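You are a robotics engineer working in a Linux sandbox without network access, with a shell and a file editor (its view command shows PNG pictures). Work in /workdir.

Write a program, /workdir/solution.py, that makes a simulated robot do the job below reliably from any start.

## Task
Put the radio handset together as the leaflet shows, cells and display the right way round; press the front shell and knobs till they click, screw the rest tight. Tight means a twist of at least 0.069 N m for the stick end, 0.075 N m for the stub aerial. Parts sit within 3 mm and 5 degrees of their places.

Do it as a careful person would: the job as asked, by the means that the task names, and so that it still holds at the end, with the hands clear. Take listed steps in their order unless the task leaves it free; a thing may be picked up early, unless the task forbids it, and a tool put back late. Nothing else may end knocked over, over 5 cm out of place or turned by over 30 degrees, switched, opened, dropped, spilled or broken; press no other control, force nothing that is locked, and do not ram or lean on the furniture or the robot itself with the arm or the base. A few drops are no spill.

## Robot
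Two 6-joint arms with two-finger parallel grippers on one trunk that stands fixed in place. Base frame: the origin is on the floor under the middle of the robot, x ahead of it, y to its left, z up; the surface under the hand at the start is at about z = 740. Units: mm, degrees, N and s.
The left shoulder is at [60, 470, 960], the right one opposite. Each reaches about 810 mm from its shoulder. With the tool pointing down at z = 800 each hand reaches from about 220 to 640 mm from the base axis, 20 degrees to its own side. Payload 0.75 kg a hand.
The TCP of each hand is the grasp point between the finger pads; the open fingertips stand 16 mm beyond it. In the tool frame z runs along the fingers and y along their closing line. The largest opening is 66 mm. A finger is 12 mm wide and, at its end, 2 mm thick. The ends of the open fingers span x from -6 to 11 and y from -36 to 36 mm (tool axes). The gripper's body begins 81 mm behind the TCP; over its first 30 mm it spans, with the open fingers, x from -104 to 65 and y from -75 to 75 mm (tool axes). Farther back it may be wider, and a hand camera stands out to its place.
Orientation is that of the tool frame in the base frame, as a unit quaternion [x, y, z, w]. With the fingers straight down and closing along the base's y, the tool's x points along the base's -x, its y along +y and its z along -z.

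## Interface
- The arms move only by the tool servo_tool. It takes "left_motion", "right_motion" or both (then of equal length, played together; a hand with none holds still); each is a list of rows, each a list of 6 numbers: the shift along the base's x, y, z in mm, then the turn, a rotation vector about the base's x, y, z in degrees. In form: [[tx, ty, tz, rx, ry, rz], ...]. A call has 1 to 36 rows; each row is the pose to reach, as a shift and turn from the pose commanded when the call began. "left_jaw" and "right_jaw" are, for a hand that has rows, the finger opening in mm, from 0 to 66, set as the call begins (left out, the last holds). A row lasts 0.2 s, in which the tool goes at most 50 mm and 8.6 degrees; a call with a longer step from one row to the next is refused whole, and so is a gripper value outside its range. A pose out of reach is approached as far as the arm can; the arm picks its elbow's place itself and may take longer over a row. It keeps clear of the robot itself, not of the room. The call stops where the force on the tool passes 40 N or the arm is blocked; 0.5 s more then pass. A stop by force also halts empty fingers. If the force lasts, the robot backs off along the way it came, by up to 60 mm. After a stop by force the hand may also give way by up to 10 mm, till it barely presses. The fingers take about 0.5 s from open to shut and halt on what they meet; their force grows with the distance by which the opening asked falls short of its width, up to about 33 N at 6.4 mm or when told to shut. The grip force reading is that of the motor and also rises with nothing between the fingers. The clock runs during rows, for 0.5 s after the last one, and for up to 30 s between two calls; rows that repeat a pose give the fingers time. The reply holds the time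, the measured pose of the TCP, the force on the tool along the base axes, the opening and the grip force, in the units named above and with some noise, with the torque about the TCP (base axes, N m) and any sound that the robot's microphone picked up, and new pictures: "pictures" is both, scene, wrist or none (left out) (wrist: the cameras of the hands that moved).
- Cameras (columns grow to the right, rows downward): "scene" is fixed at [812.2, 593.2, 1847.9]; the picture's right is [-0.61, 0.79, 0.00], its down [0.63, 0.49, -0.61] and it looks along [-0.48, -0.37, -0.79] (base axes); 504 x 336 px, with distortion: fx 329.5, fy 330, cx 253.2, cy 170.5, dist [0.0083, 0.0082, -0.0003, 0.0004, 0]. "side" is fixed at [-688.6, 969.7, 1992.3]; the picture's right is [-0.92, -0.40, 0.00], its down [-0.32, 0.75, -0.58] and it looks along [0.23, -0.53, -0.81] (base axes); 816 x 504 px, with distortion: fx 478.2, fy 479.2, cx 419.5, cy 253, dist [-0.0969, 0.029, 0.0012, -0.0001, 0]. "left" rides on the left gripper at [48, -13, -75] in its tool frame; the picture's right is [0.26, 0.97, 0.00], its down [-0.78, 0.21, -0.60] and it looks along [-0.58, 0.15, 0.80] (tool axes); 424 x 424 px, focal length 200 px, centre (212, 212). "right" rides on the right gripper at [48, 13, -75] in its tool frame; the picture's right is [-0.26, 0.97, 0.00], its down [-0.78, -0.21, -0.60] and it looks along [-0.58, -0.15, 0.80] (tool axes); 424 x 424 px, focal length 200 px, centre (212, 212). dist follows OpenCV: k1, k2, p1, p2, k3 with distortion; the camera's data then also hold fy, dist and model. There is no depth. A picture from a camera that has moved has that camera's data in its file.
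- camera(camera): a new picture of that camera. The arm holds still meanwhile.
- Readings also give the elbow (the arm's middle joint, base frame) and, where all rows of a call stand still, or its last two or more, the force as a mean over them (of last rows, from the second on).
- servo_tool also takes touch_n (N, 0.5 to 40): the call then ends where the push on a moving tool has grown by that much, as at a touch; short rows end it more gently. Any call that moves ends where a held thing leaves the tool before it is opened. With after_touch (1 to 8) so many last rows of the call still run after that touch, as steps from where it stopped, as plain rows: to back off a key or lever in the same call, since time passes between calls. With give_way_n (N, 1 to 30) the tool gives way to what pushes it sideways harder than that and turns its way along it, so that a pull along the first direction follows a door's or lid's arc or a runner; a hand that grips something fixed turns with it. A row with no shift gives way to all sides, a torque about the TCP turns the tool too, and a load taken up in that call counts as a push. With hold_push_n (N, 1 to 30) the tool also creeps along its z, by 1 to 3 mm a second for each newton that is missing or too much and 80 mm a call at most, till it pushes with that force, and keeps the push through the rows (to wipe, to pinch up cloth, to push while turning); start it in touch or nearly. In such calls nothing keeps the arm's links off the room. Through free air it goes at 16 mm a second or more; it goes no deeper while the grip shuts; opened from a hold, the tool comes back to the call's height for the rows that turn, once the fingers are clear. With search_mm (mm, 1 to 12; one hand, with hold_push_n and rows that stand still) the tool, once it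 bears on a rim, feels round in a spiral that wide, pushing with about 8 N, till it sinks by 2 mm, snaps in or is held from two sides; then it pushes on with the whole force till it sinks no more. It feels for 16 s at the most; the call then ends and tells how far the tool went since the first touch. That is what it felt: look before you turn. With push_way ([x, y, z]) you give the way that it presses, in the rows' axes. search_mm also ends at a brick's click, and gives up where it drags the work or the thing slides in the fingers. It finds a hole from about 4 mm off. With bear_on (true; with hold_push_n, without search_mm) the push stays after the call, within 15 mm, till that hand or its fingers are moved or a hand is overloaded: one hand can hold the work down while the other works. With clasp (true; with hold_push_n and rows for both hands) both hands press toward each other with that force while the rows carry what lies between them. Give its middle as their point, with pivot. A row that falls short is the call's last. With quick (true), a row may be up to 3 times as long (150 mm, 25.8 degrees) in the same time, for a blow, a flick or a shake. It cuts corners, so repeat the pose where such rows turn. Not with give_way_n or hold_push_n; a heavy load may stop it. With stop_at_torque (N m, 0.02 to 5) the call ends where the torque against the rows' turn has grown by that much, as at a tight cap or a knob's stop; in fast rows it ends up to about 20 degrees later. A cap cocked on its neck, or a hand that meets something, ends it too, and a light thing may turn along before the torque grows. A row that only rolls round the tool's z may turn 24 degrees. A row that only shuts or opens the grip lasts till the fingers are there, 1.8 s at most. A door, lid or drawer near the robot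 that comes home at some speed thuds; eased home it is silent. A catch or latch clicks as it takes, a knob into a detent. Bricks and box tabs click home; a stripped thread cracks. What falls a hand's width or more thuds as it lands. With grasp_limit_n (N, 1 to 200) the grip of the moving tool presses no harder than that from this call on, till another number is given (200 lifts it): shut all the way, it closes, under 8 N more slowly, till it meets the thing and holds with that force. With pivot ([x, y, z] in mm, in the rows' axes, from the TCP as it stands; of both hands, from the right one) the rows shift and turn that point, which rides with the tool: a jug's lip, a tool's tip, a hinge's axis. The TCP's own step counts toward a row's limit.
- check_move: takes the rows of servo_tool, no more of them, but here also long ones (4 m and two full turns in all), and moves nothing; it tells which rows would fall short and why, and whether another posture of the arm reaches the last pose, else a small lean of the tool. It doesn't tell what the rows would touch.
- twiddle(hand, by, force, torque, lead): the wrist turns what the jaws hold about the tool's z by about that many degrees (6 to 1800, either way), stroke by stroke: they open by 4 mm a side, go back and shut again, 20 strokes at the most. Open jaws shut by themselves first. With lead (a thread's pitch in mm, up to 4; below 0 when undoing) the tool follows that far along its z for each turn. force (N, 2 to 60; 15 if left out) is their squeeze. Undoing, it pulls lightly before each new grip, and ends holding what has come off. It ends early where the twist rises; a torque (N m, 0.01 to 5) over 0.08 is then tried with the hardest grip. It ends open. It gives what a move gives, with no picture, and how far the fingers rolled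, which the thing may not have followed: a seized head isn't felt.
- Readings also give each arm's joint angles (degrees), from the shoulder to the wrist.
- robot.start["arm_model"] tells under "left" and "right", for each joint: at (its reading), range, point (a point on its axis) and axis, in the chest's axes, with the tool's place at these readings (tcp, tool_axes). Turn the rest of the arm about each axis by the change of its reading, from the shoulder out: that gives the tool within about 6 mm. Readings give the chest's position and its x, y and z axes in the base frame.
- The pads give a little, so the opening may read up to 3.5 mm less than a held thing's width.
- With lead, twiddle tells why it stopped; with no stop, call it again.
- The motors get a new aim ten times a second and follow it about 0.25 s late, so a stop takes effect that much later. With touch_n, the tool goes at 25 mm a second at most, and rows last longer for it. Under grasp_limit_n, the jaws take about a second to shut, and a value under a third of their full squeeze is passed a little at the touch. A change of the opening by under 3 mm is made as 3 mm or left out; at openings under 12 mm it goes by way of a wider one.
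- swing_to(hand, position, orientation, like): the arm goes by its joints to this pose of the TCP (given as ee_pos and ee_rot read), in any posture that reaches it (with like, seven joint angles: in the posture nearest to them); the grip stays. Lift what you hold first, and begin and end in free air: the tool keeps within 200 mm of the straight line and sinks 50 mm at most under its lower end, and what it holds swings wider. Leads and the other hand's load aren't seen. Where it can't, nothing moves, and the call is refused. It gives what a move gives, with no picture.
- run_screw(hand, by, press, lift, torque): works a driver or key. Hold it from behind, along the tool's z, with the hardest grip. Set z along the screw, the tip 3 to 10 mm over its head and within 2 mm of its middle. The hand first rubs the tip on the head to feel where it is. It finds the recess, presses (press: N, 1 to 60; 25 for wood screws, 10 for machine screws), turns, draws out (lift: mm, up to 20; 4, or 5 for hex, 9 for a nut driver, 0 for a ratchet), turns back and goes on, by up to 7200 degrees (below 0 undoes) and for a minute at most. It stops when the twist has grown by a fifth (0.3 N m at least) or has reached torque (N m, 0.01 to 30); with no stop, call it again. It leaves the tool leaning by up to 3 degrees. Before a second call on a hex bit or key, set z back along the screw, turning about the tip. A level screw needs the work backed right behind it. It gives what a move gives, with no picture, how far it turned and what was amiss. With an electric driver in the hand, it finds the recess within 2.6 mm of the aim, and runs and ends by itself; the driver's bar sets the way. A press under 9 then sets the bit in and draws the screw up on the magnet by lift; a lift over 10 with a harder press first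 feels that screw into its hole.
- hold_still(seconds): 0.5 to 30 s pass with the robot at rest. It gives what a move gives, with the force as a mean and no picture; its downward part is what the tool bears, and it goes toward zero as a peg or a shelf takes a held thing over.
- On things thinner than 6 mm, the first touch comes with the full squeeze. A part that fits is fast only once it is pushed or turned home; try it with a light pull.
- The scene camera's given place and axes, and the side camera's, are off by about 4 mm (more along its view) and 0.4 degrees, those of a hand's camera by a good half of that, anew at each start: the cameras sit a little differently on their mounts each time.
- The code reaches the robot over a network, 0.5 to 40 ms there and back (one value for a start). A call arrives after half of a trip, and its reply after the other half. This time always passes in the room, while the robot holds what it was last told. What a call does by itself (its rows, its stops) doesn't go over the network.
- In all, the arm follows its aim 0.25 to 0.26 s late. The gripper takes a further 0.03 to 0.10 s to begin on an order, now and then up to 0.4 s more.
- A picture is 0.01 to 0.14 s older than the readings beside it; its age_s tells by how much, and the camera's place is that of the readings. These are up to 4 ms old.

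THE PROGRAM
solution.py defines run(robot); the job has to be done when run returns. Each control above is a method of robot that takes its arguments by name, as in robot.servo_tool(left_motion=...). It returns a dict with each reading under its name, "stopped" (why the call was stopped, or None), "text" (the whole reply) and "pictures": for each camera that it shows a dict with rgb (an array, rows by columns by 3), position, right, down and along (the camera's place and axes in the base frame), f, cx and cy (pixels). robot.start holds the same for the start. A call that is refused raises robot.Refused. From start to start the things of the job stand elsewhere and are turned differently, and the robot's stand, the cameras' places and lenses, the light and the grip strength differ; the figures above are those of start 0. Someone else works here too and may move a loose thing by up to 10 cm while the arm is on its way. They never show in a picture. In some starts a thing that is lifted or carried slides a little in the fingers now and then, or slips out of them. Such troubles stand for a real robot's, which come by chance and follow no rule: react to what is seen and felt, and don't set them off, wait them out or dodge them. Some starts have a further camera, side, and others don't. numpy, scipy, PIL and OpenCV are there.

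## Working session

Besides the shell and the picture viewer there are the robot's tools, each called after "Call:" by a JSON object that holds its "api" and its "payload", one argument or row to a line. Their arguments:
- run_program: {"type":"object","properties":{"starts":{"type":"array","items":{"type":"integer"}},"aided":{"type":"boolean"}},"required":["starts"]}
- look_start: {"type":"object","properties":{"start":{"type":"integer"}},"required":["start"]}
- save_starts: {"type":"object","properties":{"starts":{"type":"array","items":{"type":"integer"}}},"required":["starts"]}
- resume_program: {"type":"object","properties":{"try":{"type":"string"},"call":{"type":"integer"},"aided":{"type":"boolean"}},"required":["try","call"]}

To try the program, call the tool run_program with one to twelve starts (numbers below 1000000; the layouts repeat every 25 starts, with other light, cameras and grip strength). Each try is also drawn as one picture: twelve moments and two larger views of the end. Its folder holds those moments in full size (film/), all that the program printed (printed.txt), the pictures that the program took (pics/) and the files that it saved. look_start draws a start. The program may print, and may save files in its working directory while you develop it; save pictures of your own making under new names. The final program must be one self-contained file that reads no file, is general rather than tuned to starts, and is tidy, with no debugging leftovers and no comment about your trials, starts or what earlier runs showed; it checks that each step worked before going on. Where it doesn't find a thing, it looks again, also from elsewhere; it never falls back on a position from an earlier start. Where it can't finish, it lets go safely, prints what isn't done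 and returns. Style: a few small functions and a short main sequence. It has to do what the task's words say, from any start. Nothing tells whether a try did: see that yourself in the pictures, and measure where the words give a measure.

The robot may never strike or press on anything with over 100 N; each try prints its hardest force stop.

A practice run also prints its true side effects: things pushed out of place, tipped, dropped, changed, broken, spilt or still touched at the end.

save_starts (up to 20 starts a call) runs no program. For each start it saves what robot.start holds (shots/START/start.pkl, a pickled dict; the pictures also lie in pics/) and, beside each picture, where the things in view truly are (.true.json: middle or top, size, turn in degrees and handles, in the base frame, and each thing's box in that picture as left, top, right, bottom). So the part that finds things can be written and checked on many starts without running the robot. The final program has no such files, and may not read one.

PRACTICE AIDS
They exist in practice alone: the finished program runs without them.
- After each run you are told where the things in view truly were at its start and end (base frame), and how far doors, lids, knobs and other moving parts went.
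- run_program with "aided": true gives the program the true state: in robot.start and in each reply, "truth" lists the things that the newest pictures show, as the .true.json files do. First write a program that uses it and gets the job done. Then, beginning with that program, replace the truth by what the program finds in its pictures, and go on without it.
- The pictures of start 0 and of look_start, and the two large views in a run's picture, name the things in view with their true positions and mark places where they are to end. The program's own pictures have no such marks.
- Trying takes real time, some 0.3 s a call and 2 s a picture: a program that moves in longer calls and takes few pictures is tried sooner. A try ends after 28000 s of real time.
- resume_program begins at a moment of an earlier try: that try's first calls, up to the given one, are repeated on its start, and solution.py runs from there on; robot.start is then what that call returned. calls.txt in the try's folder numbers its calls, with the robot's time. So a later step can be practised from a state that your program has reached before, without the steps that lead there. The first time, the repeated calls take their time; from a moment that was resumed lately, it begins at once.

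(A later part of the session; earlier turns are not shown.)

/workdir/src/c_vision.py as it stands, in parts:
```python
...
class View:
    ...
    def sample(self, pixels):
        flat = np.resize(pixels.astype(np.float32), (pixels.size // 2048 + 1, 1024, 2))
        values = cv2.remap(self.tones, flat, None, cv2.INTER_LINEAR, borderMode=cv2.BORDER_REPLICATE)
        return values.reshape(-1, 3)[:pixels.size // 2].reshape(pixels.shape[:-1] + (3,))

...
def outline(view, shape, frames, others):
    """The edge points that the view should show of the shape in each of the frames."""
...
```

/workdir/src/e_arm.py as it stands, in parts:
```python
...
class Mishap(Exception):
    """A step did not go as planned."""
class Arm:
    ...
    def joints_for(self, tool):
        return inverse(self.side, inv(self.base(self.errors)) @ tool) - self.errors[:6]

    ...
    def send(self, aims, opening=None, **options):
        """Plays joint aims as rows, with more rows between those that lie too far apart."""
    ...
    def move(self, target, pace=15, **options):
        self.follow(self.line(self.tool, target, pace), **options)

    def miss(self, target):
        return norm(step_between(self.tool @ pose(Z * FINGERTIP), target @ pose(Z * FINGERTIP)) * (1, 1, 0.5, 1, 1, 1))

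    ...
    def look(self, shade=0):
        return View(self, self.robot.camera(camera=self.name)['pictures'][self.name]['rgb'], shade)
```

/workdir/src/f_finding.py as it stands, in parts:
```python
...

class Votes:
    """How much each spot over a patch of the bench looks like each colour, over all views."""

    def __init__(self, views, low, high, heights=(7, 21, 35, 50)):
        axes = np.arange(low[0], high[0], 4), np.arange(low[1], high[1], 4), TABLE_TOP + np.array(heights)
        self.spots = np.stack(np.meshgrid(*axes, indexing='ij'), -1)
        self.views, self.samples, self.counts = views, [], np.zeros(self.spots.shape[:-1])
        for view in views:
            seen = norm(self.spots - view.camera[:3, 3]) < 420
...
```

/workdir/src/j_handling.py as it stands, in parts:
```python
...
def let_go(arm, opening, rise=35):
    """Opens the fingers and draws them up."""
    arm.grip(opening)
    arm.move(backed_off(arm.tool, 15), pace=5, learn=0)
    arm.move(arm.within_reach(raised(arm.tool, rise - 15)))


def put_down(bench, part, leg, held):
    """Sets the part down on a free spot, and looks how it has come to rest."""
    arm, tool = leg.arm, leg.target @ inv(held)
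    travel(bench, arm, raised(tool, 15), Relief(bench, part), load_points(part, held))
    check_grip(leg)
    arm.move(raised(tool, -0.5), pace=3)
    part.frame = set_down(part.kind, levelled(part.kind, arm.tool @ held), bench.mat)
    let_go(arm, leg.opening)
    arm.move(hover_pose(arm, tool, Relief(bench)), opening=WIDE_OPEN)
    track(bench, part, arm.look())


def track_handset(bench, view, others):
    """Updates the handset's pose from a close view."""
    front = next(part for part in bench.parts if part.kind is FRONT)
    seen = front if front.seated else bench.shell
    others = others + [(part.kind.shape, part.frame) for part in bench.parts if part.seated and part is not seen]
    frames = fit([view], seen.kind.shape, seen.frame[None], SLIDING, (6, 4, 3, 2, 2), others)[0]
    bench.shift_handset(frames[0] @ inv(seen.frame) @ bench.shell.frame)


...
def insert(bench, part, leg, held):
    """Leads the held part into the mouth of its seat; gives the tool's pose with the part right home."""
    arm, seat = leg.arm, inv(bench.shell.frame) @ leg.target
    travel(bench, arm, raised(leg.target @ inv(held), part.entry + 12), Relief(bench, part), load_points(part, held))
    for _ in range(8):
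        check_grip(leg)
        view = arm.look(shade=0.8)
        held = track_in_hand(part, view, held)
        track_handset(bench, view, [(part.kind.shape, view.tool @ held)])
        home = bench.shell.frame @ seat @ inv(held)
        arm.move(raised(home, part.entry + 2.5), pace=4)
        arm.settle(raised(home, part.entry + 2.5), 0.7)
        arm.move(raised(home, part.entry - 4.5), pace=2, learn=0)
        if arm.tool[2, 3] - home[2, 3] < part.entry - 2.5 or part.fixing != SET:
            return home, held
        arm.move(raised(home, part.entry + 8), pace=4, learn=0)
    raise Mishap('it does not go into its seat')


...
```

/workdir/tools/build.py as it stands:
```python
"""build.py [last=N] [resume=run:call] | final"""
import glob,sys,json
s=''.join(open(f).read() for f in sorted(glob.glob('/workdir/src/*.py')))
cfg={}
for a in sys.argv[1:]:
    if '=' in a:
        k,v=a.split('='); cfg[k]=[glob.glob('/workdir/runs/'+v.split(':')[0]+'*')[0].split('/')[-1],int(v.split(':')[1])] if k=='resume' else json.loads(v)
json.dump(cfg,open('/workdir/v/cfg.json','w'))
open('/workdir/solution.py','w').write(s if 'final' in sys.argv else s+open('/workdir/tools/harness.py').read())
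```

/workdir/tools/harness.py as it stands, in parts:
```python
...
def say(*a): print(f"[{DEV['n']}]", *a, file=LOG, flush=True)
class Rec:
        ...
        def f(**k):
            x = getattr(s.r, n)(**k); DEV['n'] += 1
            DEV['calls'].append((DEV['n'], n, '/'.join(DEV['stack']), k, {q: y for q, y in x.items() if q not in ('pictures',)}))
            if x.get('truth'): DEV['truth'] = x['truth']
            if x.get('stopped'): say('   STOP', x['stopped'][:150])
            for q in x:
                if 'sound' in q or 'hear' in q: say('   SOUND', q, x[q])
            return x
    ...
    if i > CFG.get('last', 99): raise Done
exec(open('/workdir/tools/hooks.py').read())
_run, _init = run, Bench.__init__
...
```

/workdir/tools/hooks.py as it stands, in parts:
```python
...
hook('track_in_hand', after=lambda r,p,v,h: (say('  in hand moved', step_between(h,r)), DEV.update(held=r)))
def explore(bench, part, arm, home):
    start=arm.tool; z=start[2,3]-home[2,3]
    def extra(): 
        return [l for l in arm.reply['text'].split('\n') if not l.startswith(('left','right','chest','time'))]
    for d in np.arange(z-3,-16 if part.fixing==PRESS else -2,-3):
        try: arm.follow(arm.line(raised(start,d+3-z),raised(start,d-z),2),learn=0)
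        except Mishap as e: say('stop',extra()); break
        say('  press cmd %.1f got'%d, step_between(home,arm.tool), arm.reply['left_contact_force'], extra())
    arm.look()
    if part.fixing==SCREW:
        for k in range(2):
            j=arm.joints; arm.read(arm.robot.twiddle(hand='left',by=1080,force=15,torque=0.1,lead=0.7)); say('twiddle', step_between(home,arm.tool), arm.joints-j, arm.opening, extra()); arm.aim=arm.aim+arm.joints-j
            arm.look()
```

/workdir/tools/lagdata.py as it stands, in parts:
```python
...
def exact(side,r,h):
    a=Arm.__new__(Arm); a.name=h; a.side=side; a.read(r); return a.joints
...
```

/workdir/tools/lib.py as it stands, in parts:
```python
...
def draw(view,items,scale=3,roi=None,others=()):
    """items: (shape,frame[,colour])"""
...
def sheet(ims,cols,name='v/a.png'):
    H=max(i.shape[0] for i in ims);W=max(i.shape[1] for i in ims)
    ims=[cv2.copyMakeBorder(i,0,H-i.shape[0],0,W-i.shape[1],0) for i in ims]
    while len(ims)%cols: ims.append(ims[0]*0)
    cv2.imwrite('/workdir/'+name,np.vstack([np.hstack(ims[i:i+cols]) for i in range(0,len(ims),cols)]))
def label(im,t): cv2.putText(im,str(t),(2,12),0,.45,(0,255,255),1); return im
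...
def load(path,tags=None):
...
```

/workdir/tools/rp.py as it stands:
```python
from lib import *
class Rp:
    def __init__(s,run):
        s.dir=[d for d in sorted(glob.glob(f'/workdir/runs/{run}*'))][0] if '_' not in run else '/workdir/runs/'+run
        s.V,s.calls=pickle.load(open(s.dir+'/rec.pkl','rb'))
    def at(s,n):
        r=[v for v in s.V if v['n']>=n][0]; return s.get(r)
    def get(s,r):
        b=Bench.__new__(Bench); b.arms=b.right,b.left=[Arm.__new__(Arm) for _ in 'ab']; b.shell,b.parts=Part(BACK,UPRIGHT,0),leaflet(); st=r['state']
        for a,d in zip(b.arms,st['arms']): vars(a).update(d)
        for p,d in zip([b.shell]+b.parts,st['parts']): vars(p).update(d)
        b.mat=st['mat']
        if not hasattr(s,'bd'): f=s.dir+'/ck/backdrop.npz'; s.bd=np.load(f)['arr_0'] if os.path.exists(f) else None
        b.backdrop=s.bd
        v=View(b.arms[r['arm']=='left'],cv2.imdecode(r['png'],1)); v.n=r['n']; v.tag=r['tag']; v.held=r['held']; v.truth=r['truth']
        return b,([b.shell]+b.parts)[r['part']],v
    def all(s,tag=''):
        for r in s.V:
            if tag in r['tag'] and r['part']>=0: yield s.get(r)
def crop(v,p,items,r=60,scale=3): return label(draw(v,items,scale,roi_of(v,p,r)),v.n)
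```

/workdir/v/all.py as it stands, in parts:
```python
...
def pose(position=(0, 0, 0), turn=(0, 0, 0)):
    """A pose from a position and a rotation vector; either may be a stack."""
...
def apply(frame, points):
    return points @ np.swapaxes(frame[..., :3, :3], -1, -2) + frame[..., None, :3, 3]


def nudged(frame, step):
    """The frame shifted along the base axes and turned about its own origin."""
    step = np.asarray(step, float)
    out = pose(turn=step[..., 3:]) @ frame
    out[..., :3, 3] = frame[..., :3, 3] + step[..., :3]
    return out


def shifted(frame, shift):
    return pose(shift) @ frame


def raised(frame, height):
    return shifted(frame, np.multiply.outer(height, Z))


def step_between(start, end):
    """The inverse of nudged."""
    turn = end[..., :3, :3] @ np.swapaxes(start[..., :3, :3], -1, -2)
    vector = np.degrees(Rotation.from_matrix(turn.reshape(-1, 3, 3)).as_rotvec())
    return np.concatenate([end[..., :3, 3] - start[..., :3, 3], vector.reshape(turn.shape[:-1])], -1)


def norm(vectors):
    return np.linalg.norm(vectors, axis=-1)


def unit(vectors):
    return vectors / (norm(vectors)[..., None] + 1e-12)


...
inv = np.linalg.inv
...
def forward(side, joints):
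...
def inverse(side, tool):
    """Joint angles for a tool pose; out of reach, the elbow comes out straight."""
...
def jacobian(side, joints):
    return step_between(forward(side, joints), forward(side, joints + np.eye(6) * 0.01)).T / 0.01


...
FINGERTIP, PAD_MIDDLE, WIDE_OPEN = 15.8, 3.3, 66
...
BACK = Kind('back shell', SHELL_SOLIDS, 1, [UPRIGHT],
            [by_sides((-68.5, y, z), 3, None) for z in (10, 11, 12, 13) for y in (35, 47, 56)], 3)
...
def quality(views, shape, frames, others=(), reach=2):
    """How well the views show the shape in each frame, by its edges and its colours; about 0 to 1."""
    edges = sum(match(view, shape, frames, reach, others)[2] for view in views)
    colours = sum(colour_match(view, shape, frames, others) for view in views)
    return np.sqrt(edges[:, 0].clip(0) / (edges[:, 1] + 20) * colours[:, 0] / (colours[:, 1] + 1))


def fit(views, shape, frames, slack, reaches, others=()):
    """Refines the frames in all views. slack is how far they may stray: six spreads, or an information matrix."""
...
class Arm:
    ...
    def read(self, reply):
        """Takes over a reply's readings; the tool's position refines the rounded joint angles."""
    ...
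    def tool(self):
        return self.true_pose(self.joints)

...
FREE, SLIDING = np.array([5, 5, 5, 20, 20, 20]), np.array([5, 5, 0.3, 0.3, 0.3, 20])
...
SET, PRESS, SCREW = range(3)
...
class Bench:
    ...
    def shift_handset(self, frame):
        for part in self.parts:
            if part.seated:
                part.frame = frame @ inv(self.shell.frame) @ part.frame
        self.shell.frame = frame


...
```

```bash
cd /workdir/tools && cat > t2.py <<'E'
from lagdata import *
R=Rp('023'); st=pickle.load(open('/workdir/runs/021_start0/ck/437.pkl','rb')); P=forward(-1,st['arms'][1]['aim'])
for n,name,tag,k,r in R.calls:
    if 'left_motion' in k:
        P=nudged(P,k['left_motion'][-1]); q=exact(-1,r,'left'); J=jacobian(-1,q); J[:3]*=57.3/1000; 
        if 461<n<471 or 546<n<555: print(n,q-inverse(-1,P),'tau',J.T@np.r_[r['left_contact_force'],r['left_wrist_torque']],'Jz',J[2,[1,2,4]],r.get('left_mean force'))
ims=[]
for n in (450,469,499,512,541,555):
    b,p,v=R.at(n); f=b.parts[12]; v.rgb=np.uint8(255*(v.rgb/255)**.8)
    ims.append(label(draw(v,[(p.kind.shape,v.tool@v.held,(0,0,255)),(f.kind.shape,f.frame) if n>470 else (BACK.shape,b.shell.frame)],*((1.1,) if n<470 else (3.3,(140,110,280,250)))),n))
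sheet(ims,3)
E
python t2.py
```

```text
462 [ 0.03  0.44 -0.17 -0.15  0.44  0.09] tau [ 0.32 -0.8  -0.9   0.06 -0.29 -0.02] Jz [-0.41 -0.22 -0.  ] None
463 [-0.27  0.21 -0.22 -0.26  0.62  0.29] tau [-0.95 -2.34 -1.55 -0.1  -0.13  0.09] Jz [-0.41 -0.22 -0.  ] None
464 [-0.24 -0.07 -0.21 -0.35  0.76  0.44] tau [-0.14 -3.31 -1.09  0.06  0.42  0.15] Jz [-0.41 -0.22 -0.  ] None
465 [-0.21 -0.33 -0.27 -0.37  1.1   0.44] tau [-0.89 -4.59 -0.94 -0.11  1.06  0.11] Jz [-0.41 -0.22 -0.  ] None
466 [-0.2  -0.71 -0.32 -0.37  1.34  0.44] tau [-1.39 -6.36 -1.66 -0.3   1.39  0.12] Jz [-0.41 -0.22 -0.01] None
467 [-0.2  -1.06 -0.36 -0.37  1.5   0.43] tau [-1.01 -7.54 -1.71 -0.13  1.72  0.11] Jz [-0.41 -0.22 -0.01] None
468 [-0.17 -1.45 -0.37 -0.36  1.17  0.43] tau [-1.27 -8.97 -2.49 -0.29  1.65  0.1 ] Jz [-0.41 -0.22 -0.01] None
470 [-0.29 -1.36 -0.24 -0.37  0.43 -0.27] tau [-1.21 -9.55 -3.95 -0.2   0.88 -0.04] Jz [-0.41 -0.22 -0.01] [-4.54, 1.93, 26.05]
547 [-0.27 -0.42 -0.14  0.21  0.44 -0.4 ] tau [-0.34 -4.34 -1.92 -0.13  0.43  0.  ] Jz [-0.38 -0.21 -0.  ] None
548 [-0.19 -0.15 -0.15 -0.    0.44 -0.2 ] tau [-0.75 -5.52 -1.98 -0.29  0.82 -0.03] Jz [-0.38 -0.21 -0.  ] None
549 [ 0.15 -0.59 -0.14 -0.39  0.53  0.51] tau [-0.08 -6.99 -2.85 -0.02  0.79 -0.01] Jz [-0.38 -0.21 -0.01] None
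550 [ 0.11 -0.98 -0.18 -0.29  0.62  0.21] tau [-0.17 -6.84 -1.95 -0.1   1.21 -0.02] Jz [-0.38 -0.21 -0.01] None
551 [-0.16 -1.36 -0.2  -0.29  0.79 -0.13] tau [-0.25 -7.62 -2.   -0.13  1.54 -0.01] Jz [-0.38 -0.22 -0.01] None
552 [-0.12 -1.67 -0.27 -0.38  0.66 -0.03] tau [-0.07 -8.42 -2.05 -0.02  1.62  0.  ] Jz [-0.38 -0.22 -0.01] None
553 [ 0.05 -1.78 -0.29 -0.53  0.65  0.27] tau [ 0.24 -8.56 -2.22  0.1   1.63  0.05] Jz [-0.38 -0.22 -0.01] None
554 [ 0.22 -1.93 -0.33 -0.21  0.84  0.27] tau [ 0.83 -8.77 -3.13  0.23  1.1  -0.03] Jz [-0.38 -0.21 -0.01] None
```

View /workdir/v/a.png

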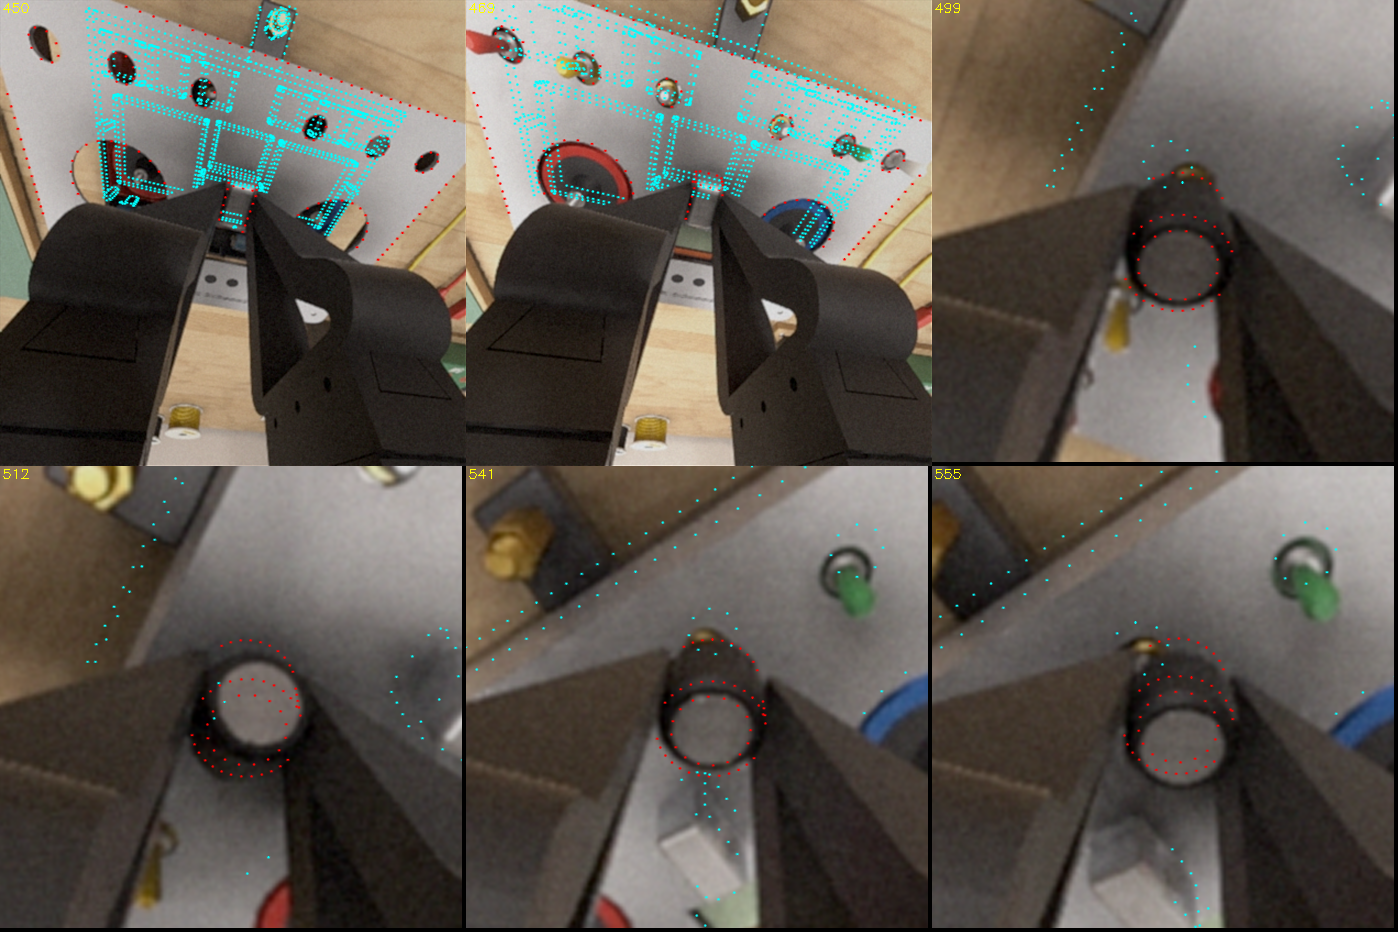

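```bash
cd /workdir/tools && cat > t2.py <<'E'
from rp import *
rng=np.random.default_rng(0)
for run,step in (('021_start0',3),('021_start23',4),('023',1)):
    R=Rp(run)
    for b,p,v in [x for x in R.all('insert')][::step][:6]:
        front=b.parts[12]; seen=front if front.seated else b.shell
        others=[(p.kind.shape,v.tool@v.held)]+[(q.kind.shape,q.frame) for q in b.parts if q.seated and q is not seen]
        s=f'{v.n} {p.kind.name[:6]}'; f0=seen.frame if run!='023' or not front.seated else shifted(seen.frame,(5,0,0))
        for sh in (0,.8):
            v.shade=sh; t0=time.time(); f=fit([v],seen.kind.shape,f0[None],SLIDING,(6,4,3,2,2),others)[0]; dt=time.time()-t0
            s+=f' | {step_between(f0,f[0]).round(1)[[0,1,2,5]]} q {quality([v],seen.kind.shape,f,others)[0]:.2f}'
        for reaches in ((6,4,3,2,2),(20,14,10,7,5,3,2,2)):
            g=nudged(f[0],np.array([(r*np.cos(a),r*np.sin(a),0,0,0,rng.normal()*.7) for r in (2,5,8) for a in (0.5,2.5,4.5)])); g=fit([v],seen.kind.shape,g,SLIDING,reaches,others)[0]
            e=norm(step_between(f[0],g)[:,:2]); q=quality([v],seen.kind.shape,g,others); s+=' | '+''.join('.x'[int(x>.5)] for x in e)+' %.2f'%q[e>.5].max(initial=0)
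        print(s,'%.2fs'%dt)
E
python t2.py
```

```text
93 radio  | [0.2 0.6 0.2 0.1] q 0.86 | [0.2 0.6 0.2 0.1] q 0.86 | xxxxxxxxx 0.74 | ...xxxxxx 0.73 0.12s
153 displa | [-0.8 -1.1 -0.  -0. ] q 0.83 | [-0.8 -1.1 -0.  -0. ] q 0.83 | xxxxxxxxx 0.74 | ...xxxxxx 0.74 0.11s
244 green  | [1.2 0.2 0.2 0.4] q 0.80 | [1.2 0.2 0.2 0.4] q 0.80 | x.xxxxxxx 0.69 | ..xx.xxxx 0.78 0.14s
335 potent | [ 1.  -1.   0.1  0. ] q 0.82 | [ 1.  -1.   0.1  0. ] q 0.83 | xxxxxxxxx 0.74 | ...xxxxxx 0.73 0.12s
90 radio  | [-0.8  0.   0.4 -0.2] q 0.91 | [-0.8  0.   0.4 -0.2] q 0.91 | xxxxxxxxx 0.82 | ...xxxxxx 0.80 0.10s
173 displa | [ 0.6  0.   0.1 -0.1] q 0.70 | [ 0.6  0.   0.1 -0.1] q 0.70 | xxxxxxxxx 0.86 | xxxxxxxxx 0.87 0.11s
305 green  | [ 0.3 -0.3  0.3 -0.1] q 0.91 | [ 0.3 -0.3  0.3 -0.1] q 0.91 | x.xxxxxxx 0.79 | ...xxxxxx 0.79 0.11s
427 potent | [ 0.  -0.2  0.  -0.1] q 0.87 | [ 0.  -0.2  0.  -0.1] q 0.88 | xx.xxxxxx 0.75 | x..xxxxxx 0.78 0.12s
522 blue g | [ 0.6  0.2  0.  -0. ] q 0.84 | [ 0.6  0.2  0.  -0. ] q 0.85 | x.xxxxxxx 0.74 | ...xxxxxx 0.70 0.12s
541 blue g | [0.6 0.1 0.1 0.1] q 0.83 | [0.6 0.1 0.1 0.1] q 0.84 | x.xxxxxxx 0.70 | ...x.xxxx 0.71 0.12s
450 front  | [ 0.3 -1.3  0.  -0.8] q 0.88 | [ 0.3 -1.3  0.  -0.8] q 0.88 | xxxxxxxxx 0.71 | .x.xxxxxx 0.66 0.11s
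499 knob | [ 0.6 -1.2 -0.3  0.1] q 1.00 | [ 0.6 -1.2 -0.3  0.1] q 1.02 | ..xxxxxxx 0.99 | ........x 0.77 0.02s
541 knob | [-1.5 -2.1 -0.2  1.2] q 0.87 | [-1.5 -2.1 -0.2  1.2] q 0.90 | ....xxxxx 0.65 | ......x.. 0.68 0.02s
```

```bash
cd /workdir && python - <<'E'
p='/workdir/src/c_vision.py'; s=open(p).read()
s=s.rstrip('\n')+'''


def sharpest(view, shape, frame, frames, others):
    """Of many frames near one, that which lays the shape's edges on the most contrast in the picture."""
    _, index, _, origin, lever, tangent, _ = outline(view, shape, frame[None], others)
    along = view.pixels(origin + lever + tangent)[0] - view.pixels(origin + lever)[0]
    if len(index) == 0:
        return frame
    evenly = np.searchsorted(np.cumsum(norm(along)), np.linspace(0, 0.999, 400) * norm(along).sum())
    across = unit(along[evenly, ::-1] * (1, -1))
    pixels = view.pixels(apply(frames, shape.points[index[evenly]]))[0]
    contrast = norm(view.sample(pixels + across) - view.sample(pixels - across))
    return frames[np.tanh(contrast / 0.4).sum(-1).argmax()]


'''
open(p,'w').write(s)
p='/workdir/src/f_finding.py'; s=open(p).read()
s=s.replace('''class Votes:''','''def slid_about(frame, point, step, turn):
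    """The frame slid over the table by up to 7 steps each way, and turned about the point by up to twice the turn."""
    grid = np.array(list(itertools.product(range(-7, 8), range(-7, 8), [0], [0], [0], range(-2, 3))))
    return pose(point + step * grid[:, :3], turn * grid[:, 3:]) @ pose(-point) @ frame


class Votes:''')
open(p,'w').write(s)
E
cd tools; cat > t2.py <<'E'
from rp import *
rng=np.random.default_rng(0)
def go(v,sh,f,others,step,turn):
    f=sharpest(v,sh,f,slid_about(f,v.tool[:3,3],step,turn),others)
    return fit([v],sh,f[None],SLIDING,(3,2,2,2),others)[0][0]
for run,step in (('021_start0',2),('021_start23',3),('021_start5',3),('023',1)):
    R=Rp(run)
    for b,p,v in [x for x in R.all('insert')][::step][:8]:
        front=b.parts[12]; seen=front if front.seated else b.shell; sh=seen.kind.shape; v.shade=.8
        others=[(p.kind.shape,v.tool@v.held)]+[(q.kind.shape,q.frame) for q in b.parts if q.seated and q is not seen]
        s=f'{v.n} {p.kind.name[:6]}'; t0=time.time(); f=go(v,sh,seen.frame,others,.9,1); dt=time.time()-t0
        s+=f' {step_between(seen.frame,f).round(1)[[0,1,2,5]]} q {quality([v],sh,f[None],others)[0]:.2f} '
        for r,st,tu in ((3,.9,1),(5.5,.9,1),(12,2,2)):
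            for a in (0.5,2.5,4.5):
                g=nudged(f,(r*np.cos(a),r*np.sin(a),0,0,0,rng.normal()*.2*r)); g=go(v,sh,g,others,st,tu)
                if st>1: g=go(v,sh,g,others,.9,1)
                e=norm(step_between(f,g)[:2]); s+='.' if e<.5 else ' x%.1f:%.2f '%(e,quality([v],sh,g[None],others)[0])
            s+='|'
        print(s,'%.2fs'%dt)
E
python t2.py
```

```text
93 radio  [0.2 0.6 0.2 0.1] q 0.87 ...|...|...| 0.19s
128 cell [-0.2 -0.1 -0.1  0. ] q 0.86 ...|...|...| 0.17s
169 red to [-0.6  0.2 -0.3  0.1] q 0.86 ...|...|...| 0.16s
244 green  [1.4 0.2 0.3 0.4] q 0.80 ...|...|...| 0.18s
318 potent [-1.3  0.1 -0.5  0.8] q 0.82 ...|...|...| 0.17s
379 red gi [-0.1  0.1 -0.3  0.1] q 0.84 ...| x0.7:0.78 ..|...| 0.17s
90 radio  [-0.9 -0.1  0.4 -0. ] q 0.93 ...|...|...| 0.15s
166 displa [ 2.4  0.1  0.1 -0.3] q 0.88 ...|...|...| 0.16s
225 red to [ 0.7 -0.4  0.3  0. ] q 0.85 ...|...|...| 0.15s
343 white  [1.  0.3 0.1 0.2] q 0.78 ...|...|...| 0.15s
427 potent [ 0.  -0.2  0.  -0.1] q 0.88 ...|...|...| 0.16s
514 blue g [ 0.1 -0.3  0.  -0.1] q 0.86 ...|...|...| 0.18s
532 blue g [0.6 0.1 0.  0. ] q 0.85 ...|...|...| 0.19s
545 blue g [ 0.4 -0.3 -0.2  0.1] q 0.85 ...|...|...| 0.17s
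91 radio  [-0.5  0.1  0.2 -0.1] q 0.91 ...|...|...| 0.14s
152 displa [ 0.   0.1  0.  -0. ] q 0.88 ...| x0.6:0.82 ..|...| 0.14s
216 yellow [3.5 0.8 0.2 0.3] q 0.82 .. x1.6:0.77 |...|...| 0.15s
235 yellow [ 3.7  0.9  0.3 -0.2] q 0.84  x1.6:0.77 ..|...|. x1.5:0.78  x1.5:0.81 | 0.14s
250 yellow [ 2.9  0.8  0.1 -0.1] q 0.84  x1.7:0.77 ..|...|...| 0.14s
450 front  [ 0.3 -1.3  0.  -0.9] q 0.88 ...| x0.9:0.86  x5.4:0.74 .| x0.7:0.86  x6.5:0.42 .| 0.15s
499 knob [ 5.6 -1.2 -0.3  0.3] q 1.02 ...|...|...| 0.05s
541 knob [ 3.5 -2.1 -0.2  1.2] q 0.90 ...|...|...| 0.04s
```

```bash
cd /workdir && cat > tools/sub.py <<'E'
def sub(p,a,b,c=1):
    p='/workdir/src/'+p; s=open(p).read(); assert a in s,a; open(p,'w').write(s.replace(a,b) if c==0 else s.replace(a,b,c))
E
cd tools && python - <<'E'
from sub import *
sub('j_handling.py','''    frames = fit([view], seen.kind.shape, seen.frame[None], SLIDING, (6, 4, 3, 2, 2), others)[0]
    bench.shift_handset(frames[0] @ inv(seen.frame) @ bench.shell.frame)
''','''    shape = seen.kind.shape
    for steps in ((1, 0.4), (2.2, 1, 0.4)):
        frame = seen.frame
        for step in steps:
            frame = sharpest(view, shape, frame, slid_about(frame, view.tool[:3, 3], step), others)
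        frames = fit([view], shape, frame[None], SLIDING, (3, 2, 2), others)[0]
        if quality([view], shape, frames, others)[0] > 0.7:
            return bench.shift_handset(frames[0] @ inv(seen.frame) @ bench.shell.frame)
    raise Mishap('the handset is not where it was')
''')
sub('f_finding.py','''def slid_about(frame, point, step, turn):
    """The frame slid over the table by up to 7 steps each way, and turned about the point by up to twice the turn."""''','''def slid_about(frame, point, step):
    """The frame slid over the table by up to 7 steps each way, and turned about the point by up to 2."""''')
sub('f_finding.py','turn * grid[:, 3:]','step * grid[:, 3:]')
sub('e_arm.py','''STILL = ''','''STIFFNESS = np.array([0.75, 4.6, 4.0, 0.17, 0.65, 0.17])  # N m per degree
STILL = ''')
sub('e_arm.py','''    def miss(self''','''    def bear_down(self, target, force):
        """Aims past the target by as much as each joint gives under a vertical force, so that the push is straight."""
        joints = self.joints_for(target)
        way = -jacobian(self.side, joints)[2] * np.degrees(1) / 1000
        lag = np.where(way > 0.05, self.lag_rising, (self.lag_rising + self.lag_falling) / 2)
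        aim = joints - lag + way * force / STIFFNESS
        self.send(np.linspace(self.aim, aim, 4)[[1, 2, 3, 3, 3]])

    def miss(self''')
sub('j_handling.py',' or part.fixing != SET','')
sub('j_handling.py','''    let_go(arm, leg.opening)


def install''','''    let_go(arm, leg.opening)
    arm.move(raised(arm.tool, 25), opening=WIDE_OPEN)
    track_handset(bench, arm.look(shade=0.4), [])


def install''')
sub('j_handling.py','range(8):\n        check_grip','range(12):\n        check_grip')
s=open('hooks.py').read(); s=s[:s.index('def explore')]+'''
def explore(bench, part, arm, home):
    def extra(): 
        return [l for l in arm.reply['text'].split('\\n') if not l.startswith(('left','right','chest','time'))]
    arm.move(raised(home,0),pace=3,learn=0)
    for F in (5,10,15,20,25,30,36,44) if part.fixing==PRESS else (4,):
        try: arm.bear_down(raised(home,arm.tool[2,3]-home[2,3]-.5),F)
        except Mishap as e: say('stop',extra()); break
        say('  press %.1f got'%F, step_between(home,arm.tool), arm.reply['left_contact_force'], extra())
        if 'heard' in arm.reply: break
    arm.look()
    if part.fixing==SCREW:
        for k in range(2):
            j=arm.joints; arm.read(arm.robot.twiddle(hand='left',by=1080,force=15,torque=0.1,lead=0.7)); say('twiddle', step_between(home,arm.tool), arm.joints-j, arm.opening, extra()); arm.aim=arm.aim+arm.joints-j
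            arm.look()
'''
open('hooks.py','w').write(s)
E
cd ..; python tools/build.py resume=021_start0:437 last=15
```

```text
(no output)
```

Call:
{"api": "resume_program", "payload": {
  "try": "021_start0",
  "call": 437,
  "aided": true
}}

```text
start 0: the program ran to its end; ended at 979 s after 119 calls; force stops 0; side effects: none; picture: runs/024_start0/film.png
truly, at the start (base frame, mm): handset cell middle [412.0, 392.0, 763.0], turned -80.0 degrees; handset cell middle [348.0, 268.0, 759.0], turned -20.0 degrees; radio module middle [419.0, -297.0, 749.0], turned 97.0 degrees; display unit middle [376.0, -15.0, 767.0], turned -57.0 degrees; toggle switch middle [335.0, 56.0, 764.0], turned 92.0 degrees; toggle switch middle [337.0, 131.0, 747.0], turned -147.0 degrees; toggle switch middle [347.0, -144.0, 764.0], turned 133.0 degrees; toggle switch middle [522.0, -153.0, 778.0], turned 70.0 degrees; potentiometer middle [386.0, 170.0, 774.0], turned 128.0 degrees; stick gimbal middle [654.0, -93.0, 779.0], turned 172.0 degrees; potentiometer middle [543.0, -83.0, 774.0], turned -120.0 degrees; stick gimbal middle [676.0, 103.0, 775.0], turned 45.0 degrees; trim knob middle [425.0, -95.0, 761.0], turned -6.0 degrees; stick end middle [369.0, -176.0, 761.0], turned -165.0 degrees; trim knob middle [411.0, -255.0, 747.0], turned -178.0 degrees; stick end middle [340.0, 179.0, 747.0], turned 165.0 degrees
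truly, at the end (base frame, mm): handset cell middle [513.0, 602.0, 753.0], turned 91.0 degrees; handset cell middle [514.0, 508.0, 753.0], turned 90.0 degrees; radio module middle [447.0, 555.0, 753.0], turned -89.0 degrees; display unit middle [483.0, 555.0, 757.0], turned 91.0 degrees; toggle switch middle [416.0, 480.0, 768.0], turned 91.0 degrees; toggle switch middle [415.0, 504.0, 768.0], turned 1.0 degrees; toggle switch middle [414.0, 604.0, 768.0], turned 1.0 degrees; toggle switch middle [414.0, 628.0, 768.0], turned -179.0 degrees; potentiometer middle [414.0, 577.0, 764.0], turned 0.0 degrees; stick gimbal middle [461.0, 503.0, 769.0], turned 91.0 degrees; potentiometer middle [415.0, 533.0, 764.0], turned -89.0 degrees; stick gimbal middle [460.0, 607.0, 769.0], turned -179.0 degrees; trim knob middle [415.0, 533.0, 783.0], turned 35.0 degrees; stick end middle [369.0, -178.0, 761.0], turned -165.0 degrees; trim knob middle [414.0, 577.0, 783.0], turned -142.0 degrees; stick end middle [340.0, 179.0, 747.0], turned 165.0 degrees
calls 556 real 184s cpu 5s
```

```bash
cd /workdir; grep -v "move \['\(pick\|let_go\|put\)\|plan\|track " runs/024*/log.txt | cut -c1-220
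```

```text
[437] == part 13 front shell real 0s cpu 1s
[450]   in hand moved [-0.   0.1  0.1 -0.   0.1 -0.2]
[450]   handset moved [ 0.4 -1.2 -0.   0.1  0.1 -0.7]
[451]     move ['insert'] [-0.7 -1.1 -1.1  0.1  0.3  0. ] F [-0.6, -0.2, -0.3] w 11.2
[452]     move ['insert'] [-0.8 -0.7 -0.5  0.1  0.3 -0. ] F [3.1, 0.1, -3.5] w 11.2
[453]     move ['insert'] [ 1.4  0.9  0.7  0.  -0.2 -0.1] F [-1.7, -0.5, -2.1] w 11.2
[454]     move ['insert'] [ 1.4  0.1  0.7  0.1 -0.2 -0.2] F [4.2, 1.1, -3.5] w 11.2
[455]     move ['insert'] [-0.9  0.5  0.6 -0.2  0.   0.3] F [3.6, 0.8, -2.5] w 11.2
[456]     move ['insert'] [ 1.1  0.9 -1.   0.3 -0.  -0.3] F [-4.6, -0.6, -0.5] w 11.2
[457]     move ['insert'] [-0.1  0.3 -0.1  0.1  0.1  0. ] F [3.9, 1.3, -2.8] w 11.2
[458]     move ['insert'] [-0.2  0.3 -0.2  0.   0.2  0.3] F [0.5, -0.2, 0.1] w 11.2
[459]     move ['seat'] [0.9 0.1 1.6 0.2 0.1 0. ] F [-0.4, 0.7, 2.1] w 11.2
[460]   press 5.0 got [ 0.5  0.3  0.6  0.2 -0.1 -0. ] [4.8, 0.8, 10.7] []
[461]   press 10.0 got [ 0.4  0.3  0.4  0.2 -0.1 -0. ] [5.8, 0.4, 14.8] []
[462]   press 15.0 got [ 0.3  0.3  0.3  0.3 -0.1 -0. ] [3.8, 0.1, 17.3] []
[463]   press 20.0 got [ 0.3  0.5  0.1  0.3 -0.1 -0.1] [9.7, 1.1, 21.5] []
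[464]    SOUND heard snap
[464]   press 25.0 got [-1.1  0.2 -0.9  0.4  0.  -0.1] [7.1, 0.6, 23.7] ['heard: snap']
[469]     move ['seat'] [-0.8  0.2  0.9  0.1 -0.1 -0.1] F [-0.8, 1.6, -2.8] w 65.8
[470]   handset moved [-1.9 -3.4 -0.  -0.2 -0.2  0. ]
[470] == part 14 knob real 52s cpu 2s
[487] == part 14 knob real 72s cpu 3s
[498]   in hand moved [-0.2  0.1  0.2 -0.1 -1.9  0. ]
[498]   handset moved [-0.  -0.2 -0.2  0.1 -0.  -0. ]
[499]     move ['insert'] [ 0.1 -1.  -0.8  0.2  0.   0.1] F [-3.6, 0.3, 1.1] w 14.8
[500]     move ['insert'] [ 1.7 -0.1  1.  -0.  -0.3 -0. ] F [0.9, -0.1, -2.6] w 14.8
[501]     move ['insert'] [-0.6  0.2 -0.3 -0.   0.1 -0.1] F [-0.7, 1.0, 0.9] w 14.8
[502]     move ['insert'] [-0.  -0.2 -0.3  0.1  0.2 -0.1] F [-0.2, 0.0, 1.0] w 14.8
[503]     move ['seat'] [ 0.6 -0.   1.4  0.1 -0.1 -0. ] F [0.0, 0.0, 3.4] w 14.8
[504]   press 5.0 got [ 0.4  0.   1.1 -0.  -0.1 -0.2] [1.2, -0.7, 6.5] []
[505]   press 10.0 got [-0.3  0.4  0.7  0.1  0.  -0.2] [1.2, -0.3, 10.7] []
[506]   press 15.0 got [-0.6  0.4  0.4  0.2  0.  -0.3] [2.7, 0.0, 17.5] []
[507]    SOUND heard snap
[507]   press 20.0 got [-0.9  0.1 -0.4  0.1  0.1 -0.3] [5.5, 1.1, 15.5] ['heard: snap']
[512]     move ['seat'] [ 0.   0.4 -0.2  0.1  0.2  0.2] F [-0.8, -0.1, -3.6] w 65.8
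[513]   handset moved [-0.3  0.   0.2  0.1 -0.1  0. ]
[513] == part 15 knob real 117s cpu 4s
[528] == part 15 knob real 137s cpu 4s
[539]   in hand moved [ 0.6 -0.2  0.3  0.1  0.3 -0. ]
[539]   handset moved [-0.3 -0.4 -0.1 -0.3  0.2 -0.3]
[540]     move ['insert'] [ 0.9  0.7  0.6  0.1 -0.2 -0.3] F [0.3, 1.1, 1.9] w 14.4
[541]     move ['insert'] [ 0.1 -1.2 -0.1  0.  -0.   0.2] F [1.3, 0.1, 1.4] w 14.4
[542]     move ['insert'] [ 1.8 -0.3 -0.  -0.2 -0.1  0.2] F [-3.6, -1.5, -0.1] w 14.4
[543]     move ['insert'] [ 1.4  0.7  1.   0.1 -0.1 -0.2] F [3.8, 0.8, -1.5] w 14.4
[544]     move ['insert'] [ 0.6  0.7  0.6  0.1 -0.  -0.2] F [3.0, 1.6, -1.4] w 14.4
[545]     move ['insert'] [ 0.3 -0.2  0.8 -0.1 -0.2 -0.1] F [3.2, 0.9, -1.7] w 14.4
[546]     move ['insert'] [-0.7 -0.7 -0.5  0.   0.1 -0. ] F [-0.2, 0.4, 0.3] w 14.4
[547]     move ['seat'] [ 0.1  0.7  0.9 -0.   0.  -0.1] F [-2.8, -1.1, 2.4] w 14.4
[548]   press 5.0 got [-0.1  1.1  0.5  0.1 -0.  -0.1] [1.3, -0.2, 7.6] []
[549]   press 10.0 got [-0.3  1.1 -0.   0.2 -0.1 -0.2] [1.7, -0.1, 15.4] []
[550]    SOUND heard snap
[550]   press 15.0 got [-0.9  0.4 -1.1  0.2 -0.  -0.2] [5.4, 0.4, 17.5] ['heard: snap']
[555]     move ['seat'] [ 0.7  1.2 -0.2  0.  -0.3 -0.2] F [-0.6, 0.3, -3.4] w 66.0
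[556]   handset moved [ 0.  -0.1  0.3 -0.  -0.1  0.2]
[556] == part 16 stick end real 184s cpu 5s
```

```bash
cd /workdir/tools && python - <<'E'
from sub import *
sub('e_arm.py','4.6, 4.0,','4.6, 5.0,')
sub('j_handling.py','< part.entry - 2.5:','< part.entry - 2.5 or part.fixing == SCREW:')
s=open('hooks.py').read()
s=s.replace("    arm.move(raised(home,0),pace=3,learn=0)\n","    if part.fixing==PRESS: arm.move(raised(home,0),pace=3,learn=0)\n")
open('hooks.py','w').write(s)
E
cd ..; python tools/build.py resume=024:556
```

```text
(no output)
```

Call:
{"api": "resume_program", "payload": {
  "try": "024_start0",
  "call": 119,
  "aided": true
}}

```text
start 0: the program ran to its end; ended at 261 s after 24 calls; force stops 1, the hardest at 46 N; side effects: hs board is still touched; picture: runs/025_start0/film.png
truly, at the start (base frame, mm): handset cell middle [412.0, 392.0, 763.0], turned -80.0 degrees; handset cell middle [348.0, 268.0, 759.0], turned -20.0 degrees; radio module middle [419.0, -297.0, 749.0], turned 97.0 degrees; display unit middle [376.0, -15.0, 767.0], turned -57.0 degrees; toggle switch middle [335.0, 56.0, 764.0], turned 92.0 degrees; toggle switch middle [337.0, 131.0, 747.0], turned -147.0 degrees; toggle switch middle [347.0, -144.0, 764.0], turned 133.0 degrees; toggle switch middle [522.0, -153.0, 778.0], turned 70.0 degrees; potentiometer middle [386.0, 170.0, 774.0], turned 128.0 degrees; stick gimbal middle [654.0, -93.0, 779.0], turned 172.0 degrees; potentiometer middle [543.0, -83.0, 774.0], turned -120.0 degrees; stick gimbal middle [676.0, 103.0, 775.0], turned 45.0 degrees; trim knob middle [425.0, -95.0, 761.0], turned -6.0 degrees; stick end middle [369.0, -176.0, 761.0], turned -165.0 degrees; trim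 knob middle [411.0, -255.0, 747.0], turned -178.0 degrees; stick end middle [340.0, 179.0, 747.0], turned 165.0 degrees
truly, at the end (base frame, mm): handset cell middle [413.0, 388.0, 763.0], turned -80.0 degrees; handset cell middle [515.0, 514.0, 753.0], turned 90.0 degrees; radio module middle [448.0, 561.0, 753.0], turned -90.0 degrees; display unit middle [378.0, -18.0, 767.0], turned -57.0 degrees; toggle switch middle [335.0, 56.0, 764.0], turned 92.0 degrees; toggle switch middle [337.0, 131.0, 747.0], turned -147.0 degrees; toggle switch middle [347.0, -144.0, 764.0], turned 133.0 degrees; toggle switch middle [524.0, -156.0, 778.0], turned 70.0 degrees; potentiometer middle [372.0, 187.0, 761.0], turned 132.0 degrees; stick gimbal middle [656.0, -96.0, 779.0], turned 172.0 degrees; potentiometer middle [545.0, -86.0, 774.0], turned -121.0 degrees; stick gimbal middle [680.0, 101.0, 774.0], turned 46.0 degrees; trim knob middle [412.0, -258.0, 747.0], turned -179.0 degrees; stick end middle [340.0, 179.0, 747.0], turned 165.0 degrees; handset front shell middle [569.0, 338.0, 773.0], turned -164.0 degrees; stub aerial middle [548.0, -214.0, 794.0], turned -90.0 degrees
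MISHAP 580 stick end travel stopped in row 8 (left hand): the force on the tool passed i
<run_path>.Mishap: stopped in row 8 (left hand): the force on the tool passed its limit at 46 N (the readings are from after the stop); the commanded 
calls 580 real 176s cpu 2s
```

```bash
cd /workdir; head -3 runs/024*/calls.txt; tail -n2 runs/024*/calls.txt;  grep -v "move \['\(pick\|let_go\|put\)" runs/025*/log.txt | cut -c1-420
```

```text
1 2.2 s swing_to
2 3.3 s swing_to
3 4.6 s swing_to
555 978.6 s servo_tool
556 978.6 s camera
[556] == part 16 stick end real 139s cpu 1s
[556]  plan right cost 14.7 final False w 14.0 open 24.0 tilt 30/41 from [ 364.5 -167.1  761.1] tilt 90 to [396.6 157.1 756.2] tilt 19
[558]   track [ 364.3 -167.4  760.8] tilt 90 moved [-0.2 -0.3 -0.3  0.1 -0.4  0.6] q 0.72 truth err [-2.4  0.1 -0.2] tilt 90
[577]   track [396.9 159.4 753.9] tilt 0 moved [-1.5 -2.8 -0.2  0.1 -0.1  0.2] q 0.73 truth err [-2.1 -0.6 -0.4] tilt 180
[577] == part 16 stick end real 168s cpu 2s
[577]  plan left cost 0.3 final True w 14.0 open 24.0 tilt 0/0 from [396.9 159.4 753.9] tilt 0 to [458.5 501.7 786.6] tilt 0
[580]    STOP stopped in row 8 (left hand): the force on the tool passed its limit at 46 N (the readings are from after the stop); the commanded pose is now the mea
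[580] MISHAP install/approach/travel stopped in row 8 (left hand): the force on the tool passed its limit at 46 N (the readings are from after the stop); the commanded pose is now the measured one
[580] Traceback (most recent call last):
  File "solution.py", line 1501, in run
    try: _run(Rec(robot))
         ~~~~^^^^^^^^^^^^
  File "solution.py", line 1420, in run
    install(bench, part)
    ~~~~~~~^^^^^^^^^^^^^
  File "solution.py", line 1462, in g
    r = f(*a, **k)
  File "solution.py", line 1403, in install
    leg = approach(bench, part)
  File "solution.py", line 1462, in g
    r = f(*a, **k)
  File "solution.py", line 1280, in approach
    travel(bench, leg.arm, hover_pose(leg.arm, part.frame @ leg.grip, relief), relief, opening=WIDE_OPEN)
    ~~~~~~^^^^^^^^^^^^^^^^^^^^^^^^^^^^^^^^^^^^^^^^^^^^^^^^^^^^^^^^^^^^^^^^^^^^^^^^^^^^^^^^^^^^^^^^^^^^^^^
  File "solution.py", line 1462, in g
    r = f(*a, **k)
  File "solution.py", line 1146, in travel
    arm.follow(np.vstack([arm.line(arm.tool, ends[0], 20), np.linspace(across[0], across[-1], count)[1:],
    ~~~~~~~~~~^^^^^^^^^^^^^^^^^^^^^^^^^^^^^^^^^^^^^^^^^^^^^^^^^^^^^^^^^^^^^^^^^^^^^^^^^^^^^^^^^^^^^^^^^^^
                          arm.line(ends[1], target, 20)]), learn=0, **options)
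                          ^^^^^^^^^^^^^^^^^^^^^^^^^^^^^^^^^^^^^^^^^^^^^^^^^^^^
  File "solution.py", line 614, in follow
    self.send(aims + aims[-1:], **options)
    ~~~~~~~~~^^^^^^^^^^^^^^^^^^^^^^^^^^^^^
  File "solution.py", line 600, in send
    raise Mishap(self.reply['stopped'])
<run_path>.Mishap: stopped in row 8 (left hand): the force on the tool passed its limit at 46 N (the readings are from after the stop); the commanded pose is now the measured one
```

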